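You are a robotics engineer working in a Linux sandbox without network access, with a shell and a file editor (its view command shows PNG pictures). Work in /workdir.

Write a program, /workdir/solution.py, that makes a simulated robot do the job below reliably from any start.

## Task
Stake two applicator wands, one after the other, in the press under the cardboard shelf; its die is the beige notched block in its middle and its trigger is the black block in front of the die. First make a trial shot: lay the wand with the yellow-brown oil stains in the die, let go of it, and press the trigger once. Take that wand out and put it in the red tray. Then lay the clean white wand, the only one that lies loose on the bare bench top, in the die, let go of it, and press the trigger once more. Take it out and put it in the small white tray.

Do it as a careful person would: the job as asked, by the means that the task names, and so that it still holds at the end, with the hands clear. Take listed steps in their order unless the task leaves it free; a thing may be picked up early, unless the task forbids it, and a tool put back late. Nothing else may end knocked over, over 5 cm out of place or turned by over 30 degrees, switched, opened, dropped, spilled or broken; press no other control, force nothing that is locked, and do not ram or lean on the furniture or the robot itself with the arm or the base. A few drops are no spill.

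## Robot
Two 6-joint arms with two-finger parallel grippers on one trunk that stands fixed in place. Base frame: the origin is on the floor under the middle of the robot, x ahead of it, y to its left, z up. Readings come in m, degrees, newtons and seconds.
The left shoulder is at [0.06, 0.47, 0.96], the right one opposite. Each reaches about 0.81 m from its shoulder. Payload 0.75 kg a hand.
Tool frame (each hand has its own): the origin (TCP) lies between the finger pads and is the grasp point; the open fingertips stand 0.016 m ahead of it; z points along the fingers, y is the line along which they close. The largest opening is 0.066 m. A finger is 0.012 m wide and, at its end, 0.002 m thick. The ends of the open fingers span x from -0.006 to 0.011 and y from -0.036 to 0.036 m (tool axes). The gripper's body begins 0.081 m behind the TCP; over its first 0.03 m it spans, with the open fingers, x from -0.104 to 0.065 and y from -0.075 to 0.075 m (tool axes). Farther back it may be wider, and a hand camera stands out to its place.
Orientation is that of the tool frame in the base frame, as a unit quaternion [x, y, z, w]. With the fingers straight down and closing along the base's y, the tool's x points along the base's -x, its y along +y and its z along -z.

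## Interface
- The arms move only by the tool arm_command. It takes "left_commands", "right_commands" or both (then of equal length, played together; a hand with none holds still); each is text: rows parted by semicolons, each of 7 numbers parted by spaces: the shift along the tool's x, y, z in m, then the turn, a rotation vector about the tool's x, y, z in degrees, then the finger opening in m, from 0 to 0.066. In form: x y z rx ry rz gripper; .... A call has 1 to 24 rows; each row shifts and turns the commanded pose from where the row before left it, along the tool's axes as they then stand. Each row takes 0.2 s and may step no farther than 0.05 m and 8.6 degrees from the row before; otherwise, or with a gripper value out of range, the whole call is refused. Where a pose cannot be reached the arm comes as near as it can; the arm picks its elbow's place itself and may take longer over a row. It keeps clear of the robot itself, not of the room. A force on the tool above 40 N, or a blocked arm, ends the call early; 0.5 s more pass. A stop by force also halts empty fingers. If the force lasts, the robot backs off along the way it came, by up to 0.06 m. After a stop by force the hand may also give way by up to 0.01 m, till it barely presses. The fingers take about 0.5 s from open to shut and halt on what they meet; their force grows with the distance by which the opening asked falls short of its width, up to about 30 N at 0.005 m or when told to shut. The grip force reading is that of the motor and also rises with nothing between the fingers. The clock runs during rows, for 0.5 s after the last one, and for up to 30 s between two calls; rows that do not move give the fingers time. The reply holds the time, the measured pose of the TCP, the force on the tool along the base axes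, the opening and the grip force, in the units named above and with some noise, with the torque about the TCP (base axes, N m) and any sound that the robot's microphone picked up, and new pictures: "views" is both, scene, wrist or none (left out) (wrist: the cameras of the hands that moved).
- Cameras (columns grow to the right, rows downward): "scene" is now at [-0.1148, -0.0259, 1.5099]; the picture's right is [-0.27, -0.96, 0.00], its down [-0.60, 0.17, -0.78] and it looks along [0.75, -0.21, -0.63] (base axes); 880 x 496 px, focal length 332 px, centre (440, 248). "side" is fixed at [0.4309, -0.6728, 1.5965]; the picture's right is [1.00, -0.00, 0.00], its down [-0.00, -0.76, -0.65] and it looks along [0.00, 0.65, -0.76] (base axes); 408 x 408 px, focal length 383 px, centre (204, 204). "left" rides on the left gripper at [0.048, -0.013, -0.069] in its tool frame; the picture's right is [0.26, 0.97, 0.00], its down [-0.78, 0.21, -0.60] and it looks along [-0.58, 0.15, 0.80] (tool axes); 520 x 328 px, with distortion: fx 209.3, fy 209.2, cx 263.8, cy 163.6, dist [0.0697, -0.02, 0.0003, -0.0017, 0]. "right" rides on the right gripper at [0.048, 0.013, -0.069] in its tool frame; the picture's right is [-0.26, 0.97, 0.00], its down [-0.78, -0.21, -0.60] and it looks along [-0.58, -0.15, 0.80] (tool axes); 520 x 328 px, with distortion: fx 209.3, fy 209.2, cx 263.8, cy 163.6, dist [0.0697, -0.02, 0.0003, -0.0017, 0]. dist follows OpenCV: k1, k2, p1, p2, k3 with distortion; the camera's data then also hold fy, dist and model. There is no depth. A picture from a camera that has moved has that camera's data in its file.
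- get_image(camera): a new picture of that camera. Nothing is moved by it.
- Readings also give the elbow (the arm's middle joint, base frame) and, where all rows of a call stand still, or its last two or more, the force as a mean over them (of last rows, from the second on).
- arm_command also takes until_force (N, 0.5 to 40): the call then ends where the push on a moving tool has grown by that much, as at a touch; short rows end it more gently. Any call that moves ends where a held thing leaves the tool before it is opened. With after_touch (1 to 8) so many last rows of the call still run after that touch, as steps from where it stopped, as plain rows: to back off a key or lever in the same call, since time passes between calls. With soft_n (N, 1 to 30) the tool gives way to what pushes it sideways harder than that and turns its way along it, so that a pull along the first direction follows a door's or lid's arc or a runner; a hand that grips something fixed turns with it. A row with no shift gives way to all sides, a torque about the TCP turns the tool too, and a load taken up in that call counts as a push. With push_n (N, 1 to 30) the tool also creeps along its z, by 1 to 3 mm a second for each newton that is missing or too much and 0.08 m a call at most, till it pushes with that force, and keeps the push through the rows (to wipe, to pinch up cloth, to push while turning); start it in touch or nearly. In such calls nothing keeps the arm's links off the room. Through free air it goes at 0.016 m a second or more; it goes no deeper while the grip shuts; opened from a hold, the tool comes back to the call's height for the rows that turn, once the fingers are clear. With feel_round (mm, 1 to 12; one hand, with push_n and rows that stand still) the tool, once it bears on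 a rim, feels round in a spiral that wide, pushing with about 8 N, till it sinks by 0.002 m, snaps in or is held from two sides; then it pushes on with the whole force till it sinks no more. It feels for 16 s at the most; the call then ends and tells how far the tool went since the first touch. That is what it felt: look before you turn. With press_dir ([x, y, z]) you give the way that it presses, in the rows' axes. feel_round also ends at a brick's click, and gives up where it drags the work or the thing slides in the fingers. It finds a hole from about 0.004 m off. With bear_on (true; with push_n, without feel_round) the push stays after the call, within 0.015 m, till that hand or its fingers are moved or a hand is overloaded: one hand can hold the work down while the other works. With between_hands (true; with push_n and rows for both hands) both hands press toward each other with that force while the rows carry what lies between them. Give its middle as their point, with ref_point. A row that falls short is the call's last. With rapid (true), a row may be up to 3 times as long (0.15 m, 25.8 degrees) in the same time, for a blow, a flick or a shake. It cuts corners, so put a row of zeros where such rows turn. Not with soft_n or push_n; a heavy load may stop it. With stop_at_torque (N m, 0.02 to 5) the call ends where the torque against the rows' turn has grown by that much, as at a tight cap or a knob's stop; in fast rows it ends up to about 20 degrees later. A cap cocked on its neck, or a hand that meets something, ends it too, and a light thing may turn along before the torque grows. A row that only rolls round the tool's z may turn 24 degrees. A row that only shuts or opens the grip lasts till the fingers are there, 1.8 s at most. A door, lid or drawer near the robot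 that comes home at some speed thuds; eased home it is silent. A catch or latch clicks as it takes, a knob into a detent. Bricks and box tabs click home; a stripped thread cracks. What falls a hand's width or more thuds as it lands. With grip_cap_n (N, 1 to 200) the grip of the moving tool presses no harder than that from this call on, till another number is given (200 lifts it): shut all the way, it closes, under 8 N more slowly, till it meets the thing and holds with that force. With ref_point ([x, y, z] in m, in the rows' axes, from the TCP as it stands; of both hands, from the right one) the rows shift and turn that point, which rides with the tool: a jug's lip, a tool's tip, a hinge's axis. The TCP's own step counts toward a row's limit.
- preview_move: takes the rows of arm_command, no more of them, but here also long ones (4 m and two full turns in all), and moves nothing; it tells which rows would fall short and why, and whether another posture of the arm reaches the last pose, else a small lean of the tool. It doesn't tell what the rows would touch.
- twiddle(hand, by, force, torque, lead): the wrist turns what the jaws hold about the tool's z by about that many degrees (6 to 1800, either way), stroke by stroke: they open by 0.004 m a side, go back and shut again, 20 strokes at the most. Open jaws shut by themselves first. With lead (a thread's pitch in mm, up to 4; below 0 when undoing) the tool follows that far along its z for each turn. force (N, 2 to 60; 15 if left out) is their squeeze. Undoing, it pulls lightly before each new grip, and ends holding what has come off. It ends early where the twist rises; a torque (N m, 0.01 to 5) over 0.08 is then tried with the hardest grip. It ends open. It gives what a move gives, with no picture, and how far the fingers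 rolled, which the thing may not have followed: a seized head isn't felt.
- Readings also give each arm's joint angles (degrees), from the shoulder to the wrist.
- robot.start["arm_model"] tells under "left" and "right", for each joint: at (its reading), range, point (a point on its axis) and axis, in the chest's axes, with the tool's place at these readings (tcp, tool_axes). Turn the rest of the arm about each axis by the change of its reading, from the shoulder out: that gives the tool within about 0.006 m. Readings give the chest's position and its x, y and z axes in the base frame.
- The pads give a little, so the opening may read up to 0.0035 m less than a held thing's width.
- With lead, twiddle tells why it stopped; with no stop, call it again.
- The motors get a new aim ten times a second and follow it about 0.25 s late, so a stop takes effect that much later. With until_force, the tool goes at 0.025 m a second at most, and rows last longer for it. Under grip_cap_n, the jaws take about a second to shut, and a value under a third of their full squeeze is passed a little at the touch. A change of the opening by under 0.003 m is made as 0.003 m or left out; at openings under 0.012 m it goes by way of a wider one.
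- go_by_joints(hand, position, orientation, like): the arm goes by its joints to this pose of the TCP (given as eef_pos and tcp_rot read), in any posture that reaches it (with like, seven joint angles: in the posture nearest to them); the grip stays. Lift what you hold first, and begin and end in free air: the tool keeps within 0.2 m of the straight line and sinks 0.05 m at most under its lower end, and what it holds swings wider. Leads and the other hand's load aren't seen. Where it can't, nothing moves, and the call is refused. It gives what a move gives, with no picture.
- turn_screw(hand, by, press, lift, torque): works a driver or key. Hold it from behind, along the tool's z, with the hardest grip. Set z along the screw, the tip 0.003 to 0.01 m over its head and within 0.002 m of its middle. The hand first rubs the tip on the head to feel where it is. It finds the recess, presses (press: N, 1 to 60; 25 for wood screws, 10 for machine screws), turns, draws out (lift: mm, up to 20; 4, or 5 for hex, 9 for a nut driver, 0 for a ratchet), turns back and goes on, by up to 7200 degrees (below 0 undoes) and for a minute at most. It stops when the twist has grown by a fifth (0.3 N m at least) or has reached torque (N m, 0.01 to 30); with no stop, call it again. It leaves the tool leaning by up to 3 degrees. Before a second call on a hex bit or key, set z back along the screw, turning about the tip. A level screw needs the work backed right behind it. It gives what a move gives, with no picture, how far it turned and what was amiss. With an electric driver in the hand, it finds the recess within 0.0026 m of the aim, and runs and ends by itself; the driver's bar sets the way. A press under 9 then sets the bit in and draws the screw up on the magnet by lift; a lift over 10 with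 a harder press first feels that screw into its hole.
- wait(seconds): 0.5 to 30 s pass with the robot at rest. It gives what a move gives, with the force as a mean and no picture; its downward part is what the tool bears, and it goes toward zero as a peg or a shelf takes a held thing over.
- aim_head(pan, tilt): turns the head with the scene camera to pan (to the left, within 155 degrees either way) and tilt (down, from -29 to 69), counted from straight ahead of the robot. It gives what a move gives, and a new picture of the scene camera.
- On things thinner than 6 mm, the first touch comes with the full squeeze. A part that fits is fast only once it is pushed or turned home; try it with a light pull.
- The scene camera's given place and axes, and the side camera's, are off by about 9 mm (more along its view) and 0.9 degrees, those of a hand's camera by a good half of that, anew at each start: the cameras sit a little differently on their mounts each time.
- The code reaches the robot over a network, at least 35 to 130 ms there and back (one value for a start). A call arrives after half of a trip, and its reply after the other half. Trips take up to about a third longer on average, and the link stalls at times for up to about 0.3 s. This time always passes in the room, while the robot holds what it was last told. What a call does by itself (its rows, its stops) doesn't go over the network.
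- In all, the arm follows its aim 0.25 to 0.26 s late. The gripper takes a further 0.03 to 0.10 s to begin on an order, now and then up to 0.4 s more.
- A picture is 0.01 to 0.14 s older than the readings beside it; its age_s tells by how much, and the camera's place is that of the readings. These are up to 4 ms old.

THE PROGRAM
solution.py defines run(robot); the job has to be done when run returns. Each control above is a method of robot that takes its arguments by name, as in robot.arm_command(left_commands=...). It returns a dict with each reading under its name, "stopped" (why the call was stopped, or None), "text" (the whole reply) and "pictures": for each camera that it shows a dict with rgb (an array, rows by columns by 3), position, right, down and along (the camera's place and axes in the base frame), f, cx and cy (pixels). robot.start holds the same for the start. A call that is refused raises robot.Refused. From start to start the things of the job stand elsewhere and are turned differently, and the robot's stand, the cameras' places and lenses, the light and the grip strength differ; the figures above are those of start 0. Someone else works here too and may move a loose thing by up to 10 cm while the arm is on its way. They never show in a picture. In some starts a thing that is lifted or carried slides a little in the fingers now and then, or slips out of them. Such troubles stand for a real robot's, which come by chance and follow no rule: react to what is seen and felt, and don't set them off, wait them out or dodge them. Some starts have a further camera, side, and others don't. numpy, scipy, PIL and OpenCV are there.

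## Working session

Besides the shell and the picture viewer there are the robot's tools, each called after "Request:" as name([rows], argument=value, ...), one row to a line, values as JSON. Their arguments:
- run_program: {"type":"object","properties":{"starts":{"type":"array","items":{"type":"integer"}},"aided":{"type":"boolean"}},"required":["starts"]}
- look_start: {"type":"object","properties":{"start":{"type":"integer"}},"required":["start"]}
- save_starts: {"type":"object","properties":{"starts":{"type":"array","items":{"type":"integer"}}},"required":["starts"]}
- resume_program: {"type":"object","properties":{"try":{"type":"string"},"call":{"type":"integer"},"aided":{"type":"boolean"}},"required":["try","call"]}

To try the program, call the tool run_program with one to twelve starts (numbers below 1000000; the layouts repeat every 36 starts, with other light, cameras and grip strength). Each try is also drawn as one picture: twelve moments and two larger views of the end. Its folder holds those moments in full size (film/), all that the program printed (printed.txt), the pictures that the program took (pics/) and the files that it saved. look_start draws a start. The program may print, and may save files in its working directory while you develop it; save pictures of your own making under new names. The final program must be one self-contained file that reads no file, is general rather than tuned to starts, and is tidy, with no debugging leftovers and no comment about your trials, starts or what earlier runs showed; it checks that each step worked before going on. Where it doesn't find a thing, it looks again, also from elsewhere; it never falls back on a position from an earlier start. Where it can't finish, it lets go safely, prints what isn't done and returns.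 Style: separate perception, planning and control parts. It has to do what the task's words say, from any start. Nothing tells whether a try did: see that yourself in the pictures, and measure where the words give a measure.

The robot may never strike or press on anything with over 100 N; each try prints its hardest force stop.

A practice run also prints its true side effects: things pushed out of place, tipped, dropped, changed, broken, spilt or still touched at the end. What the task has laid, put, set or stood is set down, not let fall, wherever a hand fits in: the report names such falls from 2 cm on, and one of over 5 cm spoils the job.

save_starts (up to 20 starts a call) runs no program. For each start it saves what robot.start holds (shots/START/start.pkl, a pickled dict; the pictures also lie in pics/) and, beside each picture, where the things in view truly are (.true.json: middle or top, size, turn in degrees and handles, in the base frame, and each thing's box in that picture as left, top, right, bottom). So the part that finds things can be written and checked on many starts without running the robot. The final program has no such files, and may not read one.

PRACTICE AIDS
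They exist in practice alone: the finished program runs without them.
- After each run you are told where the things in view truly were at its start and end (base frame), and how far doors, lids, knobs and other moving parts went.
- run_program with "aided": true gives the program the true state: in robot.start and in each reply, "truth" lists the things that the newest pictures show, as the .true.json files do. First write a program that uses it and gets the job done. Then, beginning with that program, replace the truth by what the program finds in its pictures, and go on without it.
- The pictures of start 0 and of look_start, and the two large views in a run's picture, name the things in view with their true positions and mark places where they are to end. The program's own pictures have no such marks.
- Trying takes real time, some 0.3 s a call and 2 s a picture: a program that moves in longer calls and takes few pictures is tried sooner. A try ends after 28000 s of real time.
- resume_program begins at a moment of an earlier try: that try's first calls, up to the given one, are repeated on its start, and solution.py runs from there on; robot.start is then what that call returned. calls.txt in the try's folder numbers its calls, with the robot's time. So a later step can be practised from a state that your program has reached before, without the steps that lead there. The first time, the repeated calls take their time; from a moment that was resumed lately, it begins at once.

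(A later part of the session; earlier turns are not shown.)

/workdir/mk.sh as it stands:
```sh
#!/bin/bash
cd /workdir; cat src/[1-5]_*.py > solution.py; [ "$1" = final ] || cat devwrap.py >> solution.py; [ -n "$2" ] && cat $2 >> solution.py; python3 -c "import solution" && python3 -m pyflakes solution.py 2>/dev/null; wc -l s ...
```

```bash
cd /workdir && cat src/2_perception.py
```

```text
# ======================================================================================
# Perception: outlines of known shapes are fitted to the edges in the hand cameras' pictures
# ======================================================================================
def along(start, end, spacing):
    """Points on a straight edge, without its ends, each with the edge's direction."""
    start, run = np.array(start), np.subtract(end, start)
    count = max(2, int(norm(run) / spacing))
    share = (np.arange(count) + 1) / (count + 1)
    return np.c_[start + np.outer(share, run), np.tile(run / norm(run), (count, 1))]


class BlockShape:
    """A body made of boxes."""
    contrast = 10.0

    def __init__(self, boxes):
        self.low, self.high = boxes[:, 0::2], boxes[:, 1::2]
        self.level = np.median(self.high[:, 2])
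        edges = []
        for box, axis in itertools.product(boxes.reshape(-1, 3, 2), range(3)):
            across = [a for a in range(3) if a != axis]
            sides = list(itertools.product((0, 1), repeat=2))
            probes = np.zeros((4, 3))
            probes[:, across] = (np.array(sides) - 0.5) * 0.2 * MM
            for side in sides:
                ends = box.T.copy()
                ends[:, across] = box[across, side]
                edge = along(*ends, np.ptp(box, axis=1).min() / 15 + MM)
                near = edge[:, None, None, :3] + probes[:, None]
                filled = ((near > self.low) & (near < self.high)).all(3).any(2).sum(1)
                edges.append(edge[filled % 2 == 1])
        self.all_edges = np.vstack(edges)

    def edges(self, eye):
        points = self.all_edges[:, None, :3]
        cuts = np.array([self.low + 2e-5 - points, self.high - 2e-5 - points]) / (eye - points)
        enter, leave = cuts.min(0).max(2), cuts.max(0).min(2)
        return self.all_edges[~((enter < leave) & (leave > 0)).any(1)]


class WandShape:
    """A cup-like cap with a thin stem and a pointed tip. The outline has the wand on its left."""
    contrast = 4.0
    level = 0.0

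    def edges(self, eye):
        facing, distance = np.arctan2(eye[2], eye[1]), np.hypot(eye[1], eye[2])

        def surface(x, radius, turn):
            return x, radius * np.cos(facing + turn), radius * np.sin(facing + turn)

        def outline(profile):
            lines = []
            for sign, piece in itertools.product((1, -1), zip(profile, profile[1:])):
                ends = [surface(x, r, sign * np.arccos(min(r / distance, 1))) for x, r in piece]
                lines.append(along(*ends[::sign], 1.5 * MM))
            return np.vstack(lines)

        edges = [outline([(-CAP_HALF + MM, CAP_RADIUS), (CAP_HALF, CAP_RADIUS)])]
        for x in (-CAP_HALF, CAP_HALF):
            whole = eye[0] / x > 1
            turns = np.arange(-175, 180, 10) * DEG if whole else np.arange(-65, 70, 10) * DEG
            rim = np.array([surface(x, CAP_RADIUS, t) + surface(0, -np.sign(x), t + np.pi / 2) for t in turns])
            edges.append(rim[np.abs(turns) < 155 * DEG] if x > 0 else rim)
        stem = outline(STEM_PROFILE)
        edges.append(stem[stem[:, 0] > CAP_HALF + max(CAP_HALF - eye[0], 0) * CAP_RADIUS / distance])
        edges.append(np.tile(surface(WAND_TIP, 0, 0) + surface(0, 1, np.pi / 2), (3, 1)))
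        return np.vstack(edges)

    @staticmethod
    def hulls():
        """Clouds of points round the cap and round the stem."""
        ring = np.array([(0, np.cos(t), np.sin(t)) for t in np.arange(0, 360, 30) * DEG])
        cap = [ring * CAP_RADIUS + (x, 0, 0) for x in (-CAP_HALF, 0, CAP_HALF)]
        stem = [ring[::3] * np.interp(x, *STEM_PROFILE.T) + (x, 0, 0)
                for x in np.linspace(CAP_HALF, WAND_TIP, 12)]
        return [np.vstack(cap), np.vstack(stem)]


class TrayShape:
    """An open tray, known by its rim."""
    contrast = 5.0

    def __init__(self, name, length, width, height):
        self.name, self.half, self.level = name, np.array([length, width]) / 2, height
        corners = [np.r_[(self.half - inset) * corner, height]
                   for inset in (0.3 * MM, 3 * MM) for corner in ((1, 1), (-1, 1), (-1, -1), (1, -1))]
        sides = [along(corners[k], corners[k // 4 * 4 + (k + 1) % 4], 4 * MM) for k in range(8)]
        self.rim = np.vstack([side[2:-2] for side in sides])

    def edges(self, eye):
        return self.rim


class FingerShape:
    """The two fingers at some opening, in the tool frame."""
    contrast = 8.0
    level = FINGER_END

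    def __init__(self, opening):
        self.opening = opening

    def corner(self, upper, outer, back):
        """A corner of the cross section of the finger on the +y side, that far from its end."""
        y = FINGER_THICKNESS + FINGER_SWELL * back if outer else FINGER_GAPE * back
        return np.array([FINGER_SPAN[upper] + FINGER_FLARE[upper] * back, self.opening / 2 + y,
                         FINGER_END - back])

    def edges(self, eye):
        one = np.vstack([along(self.corner(1, 1, 0), self.corner(1, 1, 28 * MM), MM),
                         along(self.corner(1, 0, 0), self.corner(0, 0, 0), MM / 2),
                         along(self.corner(0, 0, 0), self.corner(0, 0, 35 * MM), MM)])
        return np.vstack([one, one * (1, -1, 1, 1, -1, 1)])

    def hulls(self, backs=(0, 20 * MM, 40 * MM, 60 * MM)):
        one = np.array([self.corner(*k) for k in itertools.product((0, 1), (0, 1), backs)])
        return [one, one * (1, -1, 1)]


BRIGHT_AND_YELLOW = np.array([[0.33, 1.0], [0.34, 0.5], [0.33, -1.5]])
PRESS = BlockShape(np.vstack([DIE, TRIGGER, BACK_STOP, BRACKETS]))
WAND = WandShape()
RED_TRAY = TrayShape("red tray", 0.150, 0.110, 0.035)
WHITE_TRAY = TrayShape("white tray", 0.125, 0.080, 0.020)


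def in_sight(shape, eye):
    """A shape's edge points as an eye sees them, thinned out where they look crowded."""
    edges = shape.edges(eye)
    rays = edges[:, :3] - eye
    spread = norm(np.cross(rays, edges[:, 3:]), axis=1) / norm(rays, axis=1)
    return edges[np.diff(np.floor(np.cumsum(np.minimum(spread * 1.2, 1))), prepend=0) > 0]


def flatten(shape, rotation, eye, cell):
    """Some edge points of a turned shape, with the cells and normals (as complex numbers)
    at which the eye sees them against the shape's level plane."""
    edges = in_sight(shape, eye @ rotation)
    edges = edges[::1 + len(edges) // 130]
    flat = []
    for points in (edges[:, :3], edges[:, :3] + 1e-4 * edges[:, 3:]):
        rays = points @ rotation.T - eye
        flat.append((eye + rays * ((shape.level - eye[2]) / rays[:, 2:]))[:, :2] / cell)
    normals = np.exp(1j * np.angle((flat[1] - flat[0]) @ (1j, -1)))
    return edges, flat[0].clip(-250, 250).round().astype(int), np.complex64(normals)


def edge_match(edges, slopes):
    """How well the picture's slopes (by edge point, place and colour) lie across an outline."""
    return (slopes.real ** 2 - slopes.imag ** 2).mean(0).sum(1)


def wand_match(edges, slopes):
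    """How well both a cap and a stem stand out on all sides, as brighter, yellower or darker."""
    slopes = np.concatenate([slopes, -slopes[..., :1]], 2)
    inward = slopes.real - np.abs(slopes.imag)

    def stands_out(*parts):
        means = np.array([inward[part].sum(0) / max(part.sum(), 1) for part in parts])
        return (0.8 * means.min(0) + 0.2 * means.mean(0)).max(1).clip(0)

    x, lengthwise, side = edges[:, 0], np.abs(edges[:, 3]) > 0.5, edges[:, 3] > 0
    cap, stem = lengthwise & (x < CAP_HALF), lengthwise & (x > CAP_HALF) & (x < 50 * MM)
    rear = ~lengthwise & (x < 0) & (edges[:, 2] > 0)
    return np.sqrt(stands_out(cap & side, cap & ~side, rear) * stands_out(stem & side, stem & ~side))


def spread(extent, step):
    """Values from -extent to extent, about a step apart."""
    count = round(extent / step)
    return np.linspace(-extent, extent, 2 * count + 1) if count else np.zeros(1)


def gradients(image, blur):
    smooth = cv2.GaussianBlur(image.astype(np.float32), (0, 0), blur)
    return cv2.Sobel(smooth, -1, 1, 0) / 8, cv2.Sobel(smooth, -1, 0, 1) / 8


def sample(image, pixels):
    pixels = pixels.astype(np.float32)
    return cv2.remap(image, pixels[..., 0], pixels[..., 1], cv2.INTER_CUBIC,
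                     borderMode=cv2.BORDER_REPLICATE)


class View:
    """A hand camera's picture with the readings that go with it. Poses here are the camera's."""

    def __init__(self, reply, side):
        data = reply["pictures"][side]
        self.rgb = np.asarray(data["rgb"])
        self.focal = np.array([data["f"], data.get("fy", data["f"])])
        self.centre = np.array([data["cx"], data["cy"]])
        self.lens = data.get("dist", np.zeros(5))
        self.joints = inverse(side, read_pose(reply, side))
        self.fingers = FingerShape(reply[side + "_opening"])
        self.slopes = gradients(self.rgb, 0.8)
        self.uncover()

    def project(self, points):
        x, y = np.moveaxis(points[..., :2] / np.maximum(points[..., 2:], MM), -1, 0).clip(-4, 4)
        k1, k2, p1, p2 = self.lens[:4]
        r2 = np.minimum(x * x + y * y, 3)
        gain = 1 + r2 * (k1 + r2 * k2)
        return np.stack([x * gain + 2 * p1 * x * y + p2 * (r2 + 2 * x * x),
                         y * gain + 2 * p2 * x * y + p1 * (r2 + 2 * y * y)], -1) * self.focal + self.centre

    def uncover(self):
        self.hidden = np.zeros(self.rgb.shape[:2], np.uint8)

    def cover(self, shape, pose):
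        """Leave out what this shape hides."""
        for hull in shape.hulls():
            outline = cv2.convexHull(self.project(transform(pose, hull)).round().astype(np.int32))
            cv2.fillConvexPoly(self.hidden, outline, 1)
            cv2.polylines(self.hidden, [outline], True, 1, 5)

    def shows(self, points, unhidden=True):
        pixels = self.project(points).round().astype(int)
        inside = ((pixels > 2) & (pixels < np.subtract(self.rgb.shape[1::-1], 3))).all(-1)
        return inside & ~(unhidden & self.hidden[pixels[..., 1] * inside, pixels[..., 0] * inside].astype(bool))

    def colours(self, points):
        return sample(self.rgb, self.project(points)[None])[0].astype(float)

    def outline(self, shape, pose):
        """A shape's edge points that are in sight, their pixels, and the normals there."""
        edges = in_sight(shape, inv(pose)[:3, 3])
        edges = edges[self.shows(transform(pose, edges[:, :3]))]
        pixels = self.project(transform(pose, edges[:, :3]))
        runs = self.project(transform(pose, edges[:, :3] + 1e-4 * edges[:, 3:])) - pixels
        return edges[:, :3], pixels, runs[:, ::-1] * (-1, 1) / (norm(runs, axis=1)[:, None] + 1e-12)

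    def snap(self, pixels, normals, radius, contrast):
        """The picture's nearest clear edge along each normal, and how clear it is (0 to 1)."""
        if not len(pixels):
            return pixels, np.zeros(0)
        steps = np.arange(-radius - 0.25, radius + 0.3, 0.25)
        lines = pixels[:, None] + normals[:, None] * steps[:, None]
        du, dv = (sample(slope, lines) for slope in self.slopes)
        nu, nv = normals.T[:, :, None, None]
        across, askew = norm(du * nu + dv * nv, axis=2), norm(du * nv - dv * nu, axis=2)
        peak = (across[:, 1:-1] >= across[:, 2:]) & (across[:, 1:-1] > across[:, :-2])
        strength = np.pad(np.where(peak, (across - askew)[:, 1:-1], 0), ((0, 0), (1, 1)))
        best = np.argmax(np.minimum(strength, 2 * contrast) * np.exp(-(steps / radius) ** 2), 1)
        rows = np.arange(len(pixels))
        return lines[rows, best], np.clip((strength[rows, best] - 1) / (contrast - 1), 0, 1)

    def search(self, shape, pose, span, turns=(0.0,), lifts=(0.0,), count=1, match=edge_match,
               allowed=None):
        """The scores and poses of the best matches among shifts in the shape's plane, turns, lifts."""
        tiles = np.ceil(np.divide(span, 0.25 * norm(pose[:3, 3]))).astype(int)
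        half = np.divide(span, tiles)
        found = []
        for i, j, lift in itertools.product(*(range(1 - n, n, 2) for n in tiles), lifts):
            found += self._search_tile(shape, pose, np.r_[half * (i, j), lift], half, turns, match, allowed)
        chosen = []
        for score, place in sorted(found, key=lambda item: -item[0]):
            if len(chosen) < count and all(norm(place[:2, 3] - other[:2, 3]) > 10 * MM
                                           or place[:3, 0] @ other[:3, 0] < 0.8 for _, other in chosen):
                chosen.append((score, place))
        return [(score, pose @ place) for score, place in chosen]

    def _search_tile(self, shape, pose, middle, half, turns, match, allowed):
        """Slide the outline over a part of the picture that is redrawn as from above."""
        eye = inv(pose)[:3, 3] - middle
        if transform(pose, middle)[2] < 0.4 * norm(eye):
            return []
        cell = norm(eye) / self.focal[0]
        outlines = [flatten(shape, rot_z(turn), eye, cell) for turn in turns]
        rim = max(np.abs(cells).max() for _, cells, _ in outlines) + 1
        xs, ys = (np.arange(-n, n + 1) * cell for n in (half / cell + rim + 1).astype(int))
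        plane = np.stack(np.broadcast_arrays(xs, ys[:, None], shape.level), -1) + middle
        places = plane[rim:-rim:2, rim:-rim:2] - (0, 0, shape.level)
        usable = self.shows(transform(pose, places), False) & (allowed is None or allowed(places))
        if not usable.any():
            return []
        points = transform(pose, plane)
        dx, dy = gradients(sample(self.rgb, self.project(points)) @ BRIGHT_AND_YELLOW, 1.3)
        gain = self.shows(points)[..., None] / np.sqrt(dx * dx + dy * dy + 10)
        field = np.complex64((dx + 1j * dy) * gain)
        rows, columns = 2 * np.array(np.nonzero(usable)) + rim
        found = []
        for turn, (edge_points, cells, normals) in zip(turns, outlines):
            slopes = field[rows + cells[:, 1:], columns + cells[:, :1]] * normals.conj()[:, None, None]
            scores = match(edge_points, slopes)
            found.append((scores.max(), frame(rot_z(turn), places[usable][scores.argmax()])))
        return found


Fit = namedtuple("Fit", "quality state covariance anchors")
OFFSETS, SWAY, MOUNT, STATION, LYING, HELD = (slice(k, k + 6) for k in range(0, 36, 6))
SWAY_SPREAD = 0.25 * DEG


class Estimator:
    """A Kalman filter for one arm and what its camera sees.

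    Its state holds the errors of the joint readings (a lasting part, and a sway that changes
    with the posture) and small corrections to four anchor poses: the camera's mount on the
    tool, the station in the base frame, a thing that lies in the station, and a held wand.
    """

    def __init__(self, side, start):
        self.side = side
        self.state, self.covariance = np.zeros(36), np.eye(36)
        self.covariance[OFFSETS, OFFSETS] = np.diag(np.array([1.2, 1.2, 1.2, 2.5, 2.5, 3.5]) * DEG) ** 2
        self.covariance[SWAY, SWAY] = np.eye(6) * SWAY_SPREAD ** 2
        self.anchors = {block.start: np.eye(4) for block in (MOUNT, STATION, LYING, HELD)}
        self.last_joints = inverse(side, read_pose(start, side))
        data = start["pictures"][side]
        axes = Rotation.from_matrix(np.array([data["right"], data["down"], data["along"]]).T)
        self.set(MOUNT, inv(read_pose(start, side)) @ frame(axes.as_matrix(), data["position"]),
                 (5, 5, 5, 0.4, 0.4, 0.4))

    def set(self, block, pose, spread):
        """Begin anew for one pose; the spread is in millimetres and degrees, in its own axes."""
        self.anchors = {**self.anchors, block.start: pose}
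        self.state, self.covariance = self.state.copy(), self.covariance.copy()
        self.state[block] = self.covariance[block] = self.covariance[:, block] = 0
        self.covariance[block, block] = np.diag(np.multiply(spread, [MM] * 3 + [DEG] * 3)) ** 2

    def pose(self, block, state=None):
        return self.anchors[block.start] @ nudge((self.state if state is None else state)[block])

    def tool(self, joints, state=None):
        """Where the tool truly is in the station at these joint readings."""
        state = self.state if state is None else state
        return inv(self.pose(STATION, state)) @ forward(self.side, joints + state[OFFSETS] + state[SWAY])

    def joints(self, tool):
        """The joint readings that put the tool at this pose in the station."""
        return inverse(self.side, self.pose(STATION) @ tool) - self.state[OFFSETS] - self.state[SWAY]

    def seen(self, view, block, state=None):
        """The pose in the camera of the fingers (MOUNT), the press (STATION) or a thing."""
        camera = self.pose(MOUNT, state)
        if block in (STATION, LYING):
            camera = self.tool(view.joints, state) @ camera
        return inv(camera) @ self.pose(block, state) if block in (LYING, HELD) else inv(camera)

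    def advance(self, view):
        """Let the sway fade with the way that the arm has come since the last picture."""
        keep = np.exp(-0.005 - norm(view.joints - self.last_joints) / (40 * DEG))
        fade = np.ones(36)
        fade[SWAY] = keep
        self.state, self.covariance = self.state * fade, self.covariance * np.outer(fade, fade)
        self.covariance[SWAY, SWAY] += np.eye(6) * (1 - keep ** 2) * SWAY_SPREAD ** 2
        self.last_joints = view.joints

    def fit(self, view, shape, block, guess=None):
        """Fit a shape's outline, from a guess of its pose in the camera. Nothing is kept yet."""
        state, prior = self.state.copy(), inv(self.covariance)
        free = np.eye(36)[block.start if block in (MOUNT, HELD) else 0:block.stop]
        for radius in ([] if guess is None else [0, 0]) + [5, 3, 2, 1.5, 1.5]:
            pose = self.seen(view, block, state) if radius else guess
            points, pixels, normals = view.outline(shape, pose)
            if len(points) < 20:
                return Fit(0.0, self.state, self.covariance, self.anchors)
            clear = np.ones(len(points))
            if radius:
                pixels, clear = view.snap(pixels, normals, radius, shape.contrast)

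            def misses(trial):
                found = view.project(transform(self.seen(view, block, trial), points))
                return ((found - pixels) * normals).sum(1)

            miss = misses(state)
            slopes = np.array([misses(state + step) - miss for step in free * 1e-6]).T @ free / 1e-6
            for _ in range(3):
                weight = clear / (1 + (miss / max(0.5, radius / 4)) ** 2) if radius else clear
                information = prior + slopes.T * weight @ slopes
                step = -np.linalg.solve(information, slopes.T @ (weight * miss) + prior @ (state - self.state))
                state, miss = state + step, miss + slopes @ step
        return Fit(np.mean(clear * (np.abs(miss) < 0.8)), state, inv(information), self.anchors)

    def snapshot(self):
        return Fit(0.0, self.state, self.covariance, self.anchors)

    def keep(self, fit):
        _, self.state, self.covariance, self.anchors = fit


class Observer:
    """Finds and follows the things of the job in one hand's pictures. Poses are the station's."""

    def __init__(self, estimator):
        self.estimator = estimator

    def track(self, view, shape, block, span, turn=0.0, lift=0.0, least=0.45):
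        """Fit a shape near where it is expected. Tells whether it is there."""
        estimator = self.estimator
        found = view.search(shape, estimator.seen(view, block), (span, span), spread(turn, 3 * DEG),
                            spread(lift, 4 * MM), 2, wand_match if shape is WAND else edge_match)
        fits = [estimator.fit(view, shape, block, guess) for guess in [None] + [pose for _, pose in found]]
        best = max(fits, key=lambda fit: fit.quality)
        if best.quality > least:
            estimator.keep(best)
        return best.quality > least

    def take_in(self, view, holding):
        """Learn from a new picture where the fingers and a held wand are, and mask them."""
        estimator = self.estimator
        estimator.advance(view)
        if view.fingers.opening > WIDE_OPEN - 3 * MM:
            self.track(view, view.fingers, MOUNT, 16 * MM, lift=16 * MM, least=0.6)
        view.cover(view.fingers, estimator.seen(view, MOUNT))
        if holding:
            hold = estimator.pose(HELD)
            for leeway, span, least in (((3, 0.3, 0.2, 0.1, 0.2, 1), 6, 0.45), ((6, 0.5, 3, 0.1, 10, 2), 12, 0.6)):
                estimator.set(HELD, hold, leeway)
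                if self.track(view, WAND, HELD, span * MM, least=least):
                    break
            view.cover(WAND, estimator.seen(view, HELD))

    def find_press(self, view, expected):
        """Search a wide area for the press. Tells whether the station has been found."""
        estimator = self.estimator
        estimator.set(STATION, expected, (100, 100, 5, 0.1, 0.1, 1))
        rough = view.search(PRESS, estimator.seen(view, STATION), (0.09, 0.13), spread(6 * DEG, 3 * DEG),
                            spread(0.02, 0.01), 6)
        fine = [view.search(PRESS, pose, (0.012, 0.012), spread(4 * DEG, 2 * DEG), spread(0.015, 0.005))
                for _, pose in rough]
        fits = [estimator.fit(view, PRESS, STATION, found[0][1]) for found in fine if found]
        best = max(fits, key=lambda fit: fit.quality, default=estimator.snapshot())
        if best.quality > 0.45:
            estimator.keep(best)
        return best.quality > 0.45

    def follow_press(self, view, span, wand=None):
        """Fit the press anew, leaving out a wand that may lie in it."""
        hidden = view.hidden.copy()
        if wand is not None:
            view.cover(WAND, self.estimator.seen(view, STATION) @ wand)
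        found = self.track(view, PRESS, STATION, span, lift=span / 2, least=0.4)
        view.hidden = hidden
        return found

    def find_tray(self, view, tray, middle, span, turn=88 * DEG):
        """A tray's pose on the bench within the span round a pose, or None."""
        camera = self.estimator.seen(view, STATION)
        for _, pose in view.search(tray, camera @ middle, (span, span), spread(turn, 4 * DEG), count=3):
            self.estimator.set(LYING, inv(camera) @ pose, (10, 10, 2, 0.5, 0.5, 5))
            if self.track(view, tray, LYING, 6 * MM, 3 * DEG, least=0.4):
                place = level(self.estimator.pose(LYING))
                place[2, 3] = 0
                return place
        return None

    def find_wand(self, view, middle, span, stained):
        """The pose of a stained or a clean wand within the span round a point, or None."""
        camera = self.estimator.seen(view, STATION)
        for score, pose in view.search(WAND, camera @ shift(*middle), span, np.arange(0, 360, 6) * DEG,
                                       count=4, match=wand_match):
            self.estimator.set(LYING, inv(camera) @ pose, (6, 6, 1, 0.1, 2, 5))
            if score > 0.4 and self.follow_wand(view, 6 * MM, 6 * DEG) and self.stained(view) == stained:
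                return self.estimator.pose(LYING)
        return None

    def follow_wand(self, view, span, turn=0.0):
        return self.track(view, WAND, LYING, span, turn, least=0.42)

    def stained(self, view):
        """Whether the wand last fitted is yellower than the picture's bright parts."""
        spots = [(x, y, 8) for x in range(-6, 7, 3) for y in (-4, 0, 4)] + [(x, 0, 2) for x in range(14, 40, 3)]
        wand = view.colours(transform(self.estimator.seen(view, LYING), MM * np.array(spots)))
        picture = view.rgb[::4, ::4].reshape(-1, 3).astype(float)
        bright = picture[picture.min(1) > np.percentile(picture.min(1), 70)]
        yellow = [np.median(np.log((colours[:, 0] + 5) / (colours[:, 2] + 5))) for colours in (wand, bright)]
        self.yellow = yellow
        return yellow[0] - yellow[1] > 0.08
```

```bash
cd /workdir && cat src/3_planning.py; ./mk.sh
```

```text
# ======================================================================================
# Planning: grips, stances and routes that the arm reaches with room to spare
# ======================================================================================
KEEP_OUT = np.vstack([DIE, TRIGGER, BACK_STOP, BRACKETS, BASE_PLATE, MM * np.array([
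    [-65, 900, -1200, 1200, -60, 0],                                  # bench top
    [-27, 60, 62, 211, 0, 26], [-27, 60, -237, -92, 0, 26],           # feet and bolts
    [4, 52, 87, 211, 0, 70], [4, 52, -237, -115, 0, 70],              # cylinders
    [35, 75, 90, 141, 0, 125], [35, 75, -169, -120, 0, 125],          # air fittings
    [-20, 52, 203, 213, 0, 65], [-20, 52, -239, -229, 0, 65],         # guards
    [-20, 4, 120, 211, 0, 43], [-20, 4, -237, -150, 0, 43],
    [72, 432, -265, 332, 125, 146], [115, 432, -265, 305, 146, 260],  # shelf and its load
    [72, 432, -237, 204, 0, 125], [72, 432, 204, 296, 0, 65],         # under the shelf
    [225, 300, -355, -265, 0, 70],                                    # air valve
    [-18, 18, 402, 438, 0, 27], [60, 210, 450, 550, 0, 42],           # odds and ends
    [-40, 150, 520, 710, 0, 220]])])                                  # fan
HAND_BODY = MM * np.array([[-30, 30, -75, 75, -110, -81], [30, 70, -35, 35, -110, -60],
                           [-115, -30, -25, 25, -140, -92], [-35, 35, -35, 35, -230, -110]])
JOINT_RANGE = DEG * np.array([[-170, -85, 17, -170, 12, -171], [170, 78, 150, 170, 122, 171]])
EASY_ELBOW = 36 * DEG  # a straighter arm moves jerkily and misreads forces

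# In the die the stem lies in the notch, the tip at the back stop and the cap on the trigger.
LAID = shift(BACK_STOP[0] - WAND_TIP, 0, TRIGGER[5] + CAP_RADIUS)
BUTTON = np.array([-11 * MM, -24 * MM, TRIGGER[5]])  # where the trigger is free beside the cap
GRIP_DEPTH = 4.5 * MM                                # of the fingertips below the cap's axis
GRIP_GAP = 26 * MM                                   # the fingers' opening round a cap
SET_GAP = 2.5 * MM                                   # under a wand when it is let go
HOVER = 45 * MM
UP = np.array([0.0, 0.0, 1.0])


def skin(box, spacing=15 * MM):
    """Points on the faces of a box."""
    ranges = box.reshape(3, 2)
    points = np.array(list(itertools.product(*(np.linspace(a, b, 2 + int((b - a) / spacing))
                                               for a, b in ranges))))
    return points[(points[..., None] == ranges).any((1, 2))]


HAND_SKIN = np.vstack([skin(box) for box in HAND_BODY])
WAND_SKIN = np.vstack(WAND.hulls())


@functools.lru_cache(maxsize=None)
def hand_points(opening):
    """Points on the hand, each with a margin that grows with its distance from the fingertips."""
    backs = MM * np.array([0, 3, 6, 10, 15, 20, 27, 35, 45, 55, 65, 80])
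    fingers = np.vstack(FingerShape(opening).hulls(backs))
    fingers[:, 0] = fingers[:, 0].clip(-30 * MM, 30 * MM)
    points = np.vstack([fingers, HAND_SKIN])
    return points, 0.08 * norm(points[:, [0, 2]] - (0, FINGER_END), axis=1)


def distances(points, pose, boxes):
    """How far each point is from the nearest box (below zero inside one)."""
    local = transform(inv(pose), points)
    boxes = boxes[((boxes[:, 0::2] < local.max(0) + 0.03) & (boxes[:, 1::2] > local.min(0) - 0.03)).all(1)]
    outside = np.maximum(boxes[:, 0::2] - local[:, None], local[:, None] - boxes[:, 1::2])
    return (norm(outside.clip(0), axis=2) + outside.max(2).clip(max=0)).min(1, initial=0.03)


def tray_boxes(tray):
    (x, y), (u, v) = tray.half, tray.half - 5 * MM
    return np.array([[u, x, -y, y, 0, tray.level], [-x, -u, -y, y, 0, tray.level],
                     [-x, x, v, y, 0, tray.level], [-x, x, -y, -v, 0, tray.level],
                     [-x, x, -y, y, 0, TRAY_FLOOR]])


def spare_in(tray, place, wand):
    """How far a wand is within a tray's rim."""
    return (tray.half - np.abs(transform(inv(place) @ wand, WAND_SKIN)[:, :2])).min()


def in_die(wand, behind=12 * MM):
    """Whether a wand lies in the notch, at most that far behind the back stop."""
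    return (LAID[0, 3] - wand[0, 3] < behind and abs(transform(wand, (40 * MM, 0, 0))[1]) < 2.5 * MM
            and abs(heading(wand)) < 7 * DEG)


def hold_of(pitch, reverse=False, depth=GRIP_DEPTH):
    """A wand's pose in the tool when its cap is taken with the fingers leaning by pitch."""
    turn = attitude(0, pitch)
    spot = np.array([6 * MM * np.sin(pitch), 0, np.ptp(FINGER_SPAN) / 2 * abs(np.sin(pitch)) - depth])
    return inv(frame(rot_z(np.pi * reverse)) @ frame(turn, spot - turn @ (np.mean(FINGER_SPAN), 0, FINGER_END)))


def resting(spot, dip, height):
    """A wand's pose at a spot with its tip dipped and its lowest point at this height."""
    wand = level(spot) @ frame(rot_y(dip))
    return shift(z=height - transform(wand, WAND_SKIN)[:, 2].min()) @ wand


def way_out(tool):
    """The shift, for each unit of height, that draws open fingers straight off a cap."""
    way = UP - tool[:3, 1] * tool[2, 1]
    return way / way[2]


def backed(tool, height, way=UP):
    return shift(*way * height) @ tool


def within_range(joints, grace=0.0):
    return bool(((joints > JOINT_RANGE[0] - grace) & (joints < JOINT_RANGE[1] + grace)).all())


class Planner:
    """Plans for one arm. All poses are in the station frame."""

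    def __init__(self, estimator):
        self.estimator = estimator
        self.outward = 1 if estimator.side == "left" else -1
        self.obstacles = {"workplace": (np.eye(4), KEEP_OUT)}

    def reaches(self, tool):
        return within_range(self.estimator.joints(tool))

    def room(self, points, margins=0.0):
        return min((distances(points, *obstacle) - margins).min() for obstacle in self.obstacles.values())

    def hand_room(self, tool, opening=GRIP_GAP):
        points, margins = hand_points(round(opening, 3))
        return self.room(transform(tool, points), margins)

    def floor(self, wand):
        """The height of the bench, the base plate or a tray's floor under a wand's cap."""
        return next(height for height in (0.0, TRAY_FLOOR, BASE_PLATE[5], wand[2, 3] - CAP_RADIUS)
                    if height > BASE_PLATE[5] or self.room(np.r_[wand[:2, 3], height + MM / 2][None]) > 0)

    def easiest(self, tools):
        """The first of these poses that leaves the elbow well bent, else the best of them."""
        options = []
        for tool in tools:
            options.append((self.estimator.joints(tool)[2], tool))
            if options[-1][0] > EASY_ELBOW:
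                break
        return max(options, key=lambda option: option[0], default=(0, None))[1]

    def stance(self, wand, hold, least_room=0.0, most_roll=30):
        """The tool's pose with little roll round a wand at which it can come down and rise again."""
        def free(tool):
            poses = [tool, backed(tool, HOVER), backed(tool, HOVER, way_out(tool)), backed(tool, HOVER / 2)]
            return all(map(self.reaches, poses)) and all(self.hand_room(pose) > least_room for pose in poses)

        rolls = sorted(range(-most_roll, most_roll + 1, 2), key=abs)
        return self.easiest(filter(free, (wand @ frame(rot_x(roll * DEG)) @ inv(hold) for roll in rolls)))

    def die_pitches(self):
        """The leans of the fingers with which this arm reaches the die best."""
        costs = {}
        for pitch in DEG * np.array([35, 30, 40, 25, 20]):
            tool = self.stance(LAID, hold_of(pitch), -8 * MM)
            if tool is not None:
                costs[pitch] = max(abs(tool[2, 1]), 0.1) + max(EASY_ELBOW - self.estimator.joints(tool)[2], 0)
        return [pitch for pitch, cost in costs.items() if cost < min(costs.values()) + 0.07]

    def laying_stance(self, hold):
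        """The tool's pose for letting a wand go in the die, with the fingers clear of the trigger."""
        tool = self.stance(resting(LAID, 2 * DEG, TRIGGER[5] + SET_GAP), hold, -6 * MM)
        return None if tool is None else backed(tool, max(1.5 * MM - self.hand_room(tool), 0))

    def taking_hold(self, wand):
        """The deepest hold on a wand in the die that keeps the fingers clear of the trigger."""
        for depth in GRIP_DEPTH - MM * np.arange(4):
            hold = hold_of(self.die_pitches()[0], depth=depth)
            tool = self.stance(wand, hold, -6 * MM)
            if tool is not None and self.hand_room(tool) > 2.5 * MM:
                break
        return hold

    def trigger_stance(self):
        """The tool's pose with its shut fingers touching the trigger beside the cap."""
        corner = shift(-FINGER_SPAN[0], 0, -FINGER_END)
        return self.easiest(frame(attitude(0, 30 * DEG, -self.outward * roll * DEG), BUTTON) @ corner
                            for roll in range(4, 31, 2))

    def holds_for(self, wand, pitches, reverses=(False,)):
        """Those of the holds with which a loose wand can be taken."""
        holds = [hold_of(pitch, reverse) for pitch in pitches for reverse in reverses]
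        return [hold for hold in holds if self.stance(wand, hold, most_roll=12) is not None]

    def all_holds(self, wand):
        return self.holds_for(wand, DEG * np.array([10, 20, 0, -10, 30, 40, -20]), (False, True))

    def set_down(self, wand, holds):
        """One of the holds and a pose for letting a wand go where it can be taken anew for the die."""
        die_hold = hold_of(self.die_pitches()[0])
        for spot in self.bench_spots(wand):
            if self.stance(spot, die_hold, 3 * MM, 0) is not None:
                for dip, hold in itertools.product((0, -10, -20), holds):
                    pose = resting(spot, dip * DEG, SET_GAP)
                    if self.stance(pose, hold, 3 * MM, 8) is not None:
                        return hold, pose
        return None

    def bench_spots(self, wand):
        """Poses for a wand on the free bench beside the press, the handiest first."""
        spots = [frame(rot_z(turn * DEG), (x, self.outward * y, CAP_RADIUS)) for turn in range(-75, 76, 15)
                 for x in (-0.025, -0.015, -0.005, 0.01, 0.025) for y in np.arange(0.27, 0.45, 0.015)]
        spots = [spot for spot in spots if self.room(transform(shift(z=0.018) @ spot, WAND_SKIN)) > 17 * MM]

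        def cost(spot):
            after_rolling = spot[0, 3] - 0.04 * abs(spot[1, 0])
            return norm(spot[:2, 3] - wand[:2, 3]) + 0.03 * abs(heading(spot)) + 4 * max(-0.025 - after_rolling, 0)

        return sorted(spots, key=cost)

    def tray_stance(self, tray, place, hold):
        """The tool's pose for laying a held wand down in a tray, as level and central as may be."""
        options = []
        for dip, turn, ahead, aside in itertools.product(
                (0, 8, 16, 24), range(0, 360, 10), (-38, -28, -15, 0), (0, -10, 10, -20, 20)):
            spot = place @ frame(rot_z(turn * DEG)) @ shift(ahead * MM, aside * MM)
            wand = resting(spot, dip * DEG, TRAY_FLOOR + SET_GAP)
            spare = spare_in(tray, place, wand)
            if spare > 11 * MM:
                options.append((dip * MM - min(spare, 25 * MM) + 0.01 * abs(heading(wand)), wand))
        options.sort(key=lambda option: option[0])
        for (least_room, most_roll), (_, wand) in itertools.product(((2 * MM, 12), (-MM, 20)), options):
            tool = self.stance(wand, hold, least_room, most_roll)
            if tool is not None:
                return tool
        return None

    def side_stand(self, tool):
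        """A pose beside this one for a second look."""
        stands = [shift(*tool[:2, 1] * aside, lift) @ tool
                  for aside in (-0.04, 0.04, -0.028, 0.028) for lift in (0.015, 0.0)]
        return max(filter(self.reaches, stands), default=tool,
                   key=lambda stand: min(self.hand_room(stand, WIDE_OPEN), 10 * MM))

    def segment(self, start, goal, stride=0.025):
        """Poses on a straight line if the joints allow it, else on the arc that they make together."""
        first, last = self.estimator.joints(start), self.estimator.joints(goal)
        count = int(max(norm(goal[:3, 3] - start[:3, 3]) / stride, np.abs(last - first).max() / (8 * DEG))) + 1
        arc = [self.estimator.tool(joints) for joints in np.linspace(first, last, count + 1)[1:]]
        line = [frame(pose[:3, :3], point)
                for pose, point in zip(arc, np.linspace(start[:3, 3], goal[:3, 3], count + 1)[1:])]
        joints = np.array([first] + [self.estimator.joints(pose) for pose in line])
        smooth = np.abs(np.diff(joints, axis=0)).max() < 25 * DEG and within_range(joints[1:-1], 3 * DEG)
        return line if smooth else arc

    def route(self, start, goal, opening, hold=None):
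        """A way through free air: straight if that has room, else over raised and drawn back poses."""
        def room(tool):
            wand_room = 1.0 if hold is None else self.room(transform(tool @ hold, WAND_SKIN))
            return min(self.hand_room(tool, opening), wand_room)

        def shortfall(tool):
            near_ends = [gap + 0.2 * norm(tool[:3, 3] - end[:3, 3]) - 4 * MM for gap, end in ends]
            return min(14 * MM, *near_ends) - room(tool)

        def raised(tool, height, limit=1.0):
            return frame(tool[:3, :3], (min(tool[0, 3], limit), tool[1, 3], max(tool[2, 3], height)))

        ends = [(room(start), start), (room(goal), goal)]
        best = (6 * MM, None)
        heights, limits = (0.0, 0.095, 0.11, 0.14, 0.18, 0.24), (1.0, -0.02, -0.035, -0.05)
        for height, limit in [*itertools.product(heights, limits), *itertools.product(heights, (-0.09,))]:
            corners = [start, raised(start, height), raised(start, height, limit),
                       raised(goal, height, limit), raised(goal, height), goal]
            path = [pose for leg in zip(corners, corners[1:]) if not np.allclose(*leg)
                    for pose in self.segment(*leg)] or [goal]
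            if within_range(np.array([self.estimator.joints(pose) for pose in path]), 4 * DEG):
                best = min(best, (max(map(shortfall, path)), path), key=lambda option: option[0])
                if best[0] <= 0:
                    break
        return best[1]
1434 solution.py
```

Request:
run_program(starts=[1], aided=true)

```text
start 1: the program ran to its end; ended at 416 s after 225 calls; force stops 0; side effects: none; picture: runs/017_start1/film.png
truly, at the start (base frame, m): oil-stained wand middle [0.465, -0.347, 0.759], turned 0.0 degrees; middle press die top [0.485, -0.043, 0.787], turned -90.0 degrees; middle press trigger middle [0.474, -0.055, 0.785], slid to -0.0 (shut 0.0, open 0.003); reject tray middle [0.658, -0.48, 0.767], turned -9.0 degrees; applicator wand middle [0.495, 0.266, 0.759], turned -71.0 degrees; weighing tray middle [0.6, 0.335, 0.76], turned 0.0 degrees; flocked tip middle [0.461, 0.255, 0.759], turned -71.0 degrees; masking tape roll middle [0.604, 0.208, 0.803], turned -20.0 degrees; staking pin middle [0.511, -0.122, 0.796], slid to -0.0 (shut 0.0, open 0.006); wide tape roll middle [0.603, 0.206, 0.772], turned -70.0 degrees; wand stem middle [0.696, 0.119, 0.905], turned 128.0 degrees; square bottle cap middle [0.485, 0.377, 0.763], turned -42.0 degrees; wand stem middle [0.708, 0.069, 0.905], turned 118.0 degrees; wand stem middle [0.694, 0.095, 0.905], turned -72.0 degrees; flocked tip middle [0.465, -0.382, 0.759], turned 0.0 degrees; wand stem middle [0.696, 0.002, 0.905], turned 146.0 degrees
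truly, at the end (base frame, m): middle press die top [0.485, -0.043, 0.787], turned -90.0 degrees; middle press trigger middle [0.474, -0.055, 0.785], slid to -0.0 (shut 0.0, open 0.003); reject tray middle [0.658, -0.48, 0.767], turned -9.0 degrees; applicator wand middle [0.587, 0.339, 0.763], turned -100.0 degrees; weighing tray middle [0.6, 0.335, 0.76], turned 0.0 degrees; square bottle cap middle [0.485, 0.377, 0.763], turned -42.0 degrees; masking tape roll middle [0.604, 0.208, 0.803], turned -20.0 degrees; wide tape roll middle [0.603, 0.206, 0.772], turned -70.0 degrees; staking pin middle [0.511, 0.011, 0.796], slid to -0.0 (shut 0.0, open 0.006); flocked tip middle [0.622, 0.332, 0.763], turned -98.0 degrees; fan head middle [0.542, 0.572, 0.878], turned to -0.0 degrees (shut 0.0, open 45.0); wand stem middle [0.696, 0.114, 0.905], turned 128.0 degrees; fan rotor middle [0.542, 0.578, 0.88], turned to 0.0 degrees (shut 0.0, open 360.0); tissue pack middle [0.617, 0.452, 0.767], turned -8.0 degrees; wand stem middle [0.695, 0.09, 0.905], turned -72.0 degrees; wand stem middle [0.709, 0.063, 0.905], turned 116.0 degrees
truly, parts that move: middle press trigger slides from 0 (shut) to 3 (open) mm: -0 at the start, -0 to 2.5 on the way, -0 at the end; staking pin slides from 0 (shut) to 6 (open) mm: -0 at the start, -0 to 4.9 on the way, -0 at the end; fan head turns from 0 (shut) to 45 (open) degrees: -0 at the start, -0 to -0 on the way, -0 at the end; fan rotor turns from 0 (shut) to 360 (open) degrees: 0 at the start, 0 to 0 on the way, 0 at the end; middle press air lever turns from 90 (shut) to 0 (open) degrees: 0 at the start, 0 to 0 on the way, 0 at the end; fan switch slides from 0 (shut) to 12 (open) mm: 0 at the start, 0 to 0 on the way, 0 at the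 end
1] rot 0.3 e38
   #202 press q0.71 tool ([-22.3   5.  101.3] y0 p35 r-4)
   #202 lying q0.84 ([-14.8  -0.8  46. ] h0.3 d0.1) true [ 1  0 46] err [ 0.7 -0.7 -0.1] tilt 90 intool [-25.8   2.   49.8]
== left take_from_die #202
   #203 slide(1) ([-23.4   1.4  78. ] y0 p35 r-4) err [ 1.3 -0.7  1.5] rot 0.4 e37
   #204 press q0.63 tool ([-22.    0.9  80. ] y0 p35 r-4)
   #204 lying q0.89 ([-14.9  -0.7  46. ] h0.3 d0.1) true [ 1  0 46] err [ 0.6 -0.7  0. ] tilt 90 intool [-13.9  -0.6  31.8]
   #206 sink(2) ([-23.4   0.6  65.1] y0 p35 r-4) err [-0.3  0.8 -1.5] rot 0.6 e36
   #207 press q0.61 tool ([-23.6   1.2  63.6] y0 p35 r-4)
   #207 lying q0.85 ([-14.8  -0.7  46. ] h0.2 d0.1) true [ 1  0 46] err [ 0.7 -0.7  0. ] tilt 90 intool [-2.8  0.9 19.6]
   #209 sink(2) ([-23.4  -0.1  55.1] y0 p35 r-4) err [-0.3  1.  -1.7] rot 0.7 e36
   #210 press q0.63 tool ([-23.6   0.6  53.6] y1 p34 r-3)
   #210 lying q0.85 ([-14.8  -0.7  46. ] h0.2 d0.1) true [ 1  0 46] err [ 0.7 -0.7 -0. ] tilt 90 intool [ 2.9  1.  11.3]
   #211 fingers -> 17.0 force 12.2
   #212 slide(1) ([-23.2   0.5  99.1] y0 p35 r-3) err [-0.9  0.9 -6.9] rot 0.7 e34
   #213 held q0.74 ([-15.5   0.8  85.1] h0.4 d0.4) true [ 0  2 85] err [ 1.  -1.1 -0. ] tilt 90 intool [ 2.8  0.  11.2]
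== left lay_in_tray #213
== left find_tray #213
   #214 travel(1) ([ 40. 390. 200.] y15 p38 r0) err [-0.1  1.1  1.2] rot 1.0 e97
   #215 held q0.50 ([ 48.9 393.  194.2] h14.6 d-2.7) true [ 66 397 193] err [-1.1  0.1  2. ] tilt 87 intool [ 2.7 -0.  11.1]
   #215 tray q0.36 FAIL ([286.5 254.7  -0. ] h4.0 d-0.0)
   #215 tray q0.31 FAIL ([174.5 298.7  -0. ] h0.0 d0.0)
   #215 tray q1.00 ([113.1 378.9   0.3] h0.2 d-0.1)
   #216 travel(1) ([ 78.2 384.8  69.6] y-10 p27 r0) err [-1.2 -2.   0.7] rot 0.7 e90
   #217 held q0.76 ([ 85.  381.   62.5] h-10.0 d8.3) true [102 377  59] err [-0.9  1.2  1.1] tilt 98 intool [ 2.7  0.3 11.1]
   #217 tray q1.00 ([113.8 379.5  -0.1] h0.2 d-0.0)
   #218 slide(1) ([ 78.9 385.5  39.6] y-10 p27 r0) err [ 0.9 -0.8  3.1] rot 0.5 e90
   #220 sink(2) ([ 78.9 385.5  24.6] y-10 p27 r0) err [-0.5  0.2 -0.9] rot 0.4 e90
== left release #220
   #222 slide(1) ([ 78.  385.   66.9] y-10 p27 r0) err [-1.6 -0.3 -0.9] rot 0.7 e90
== left lies_in_tray #223
   #224 lying q0.79 ([ 85.5 385.5  11.6] h-10.5 d1.8) true [102 382  13] err [-0.3  0.5 -1.9] tilt 90 intool [-18.   -2.7  53.3]
   #225 travel(1) ([-150.  300.  250.] y10 p20 r0) err [-0.5 -1.3  3.9] rot 0.5 e103
both wands are staked and in their trays
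calls 225 cpu 63
```

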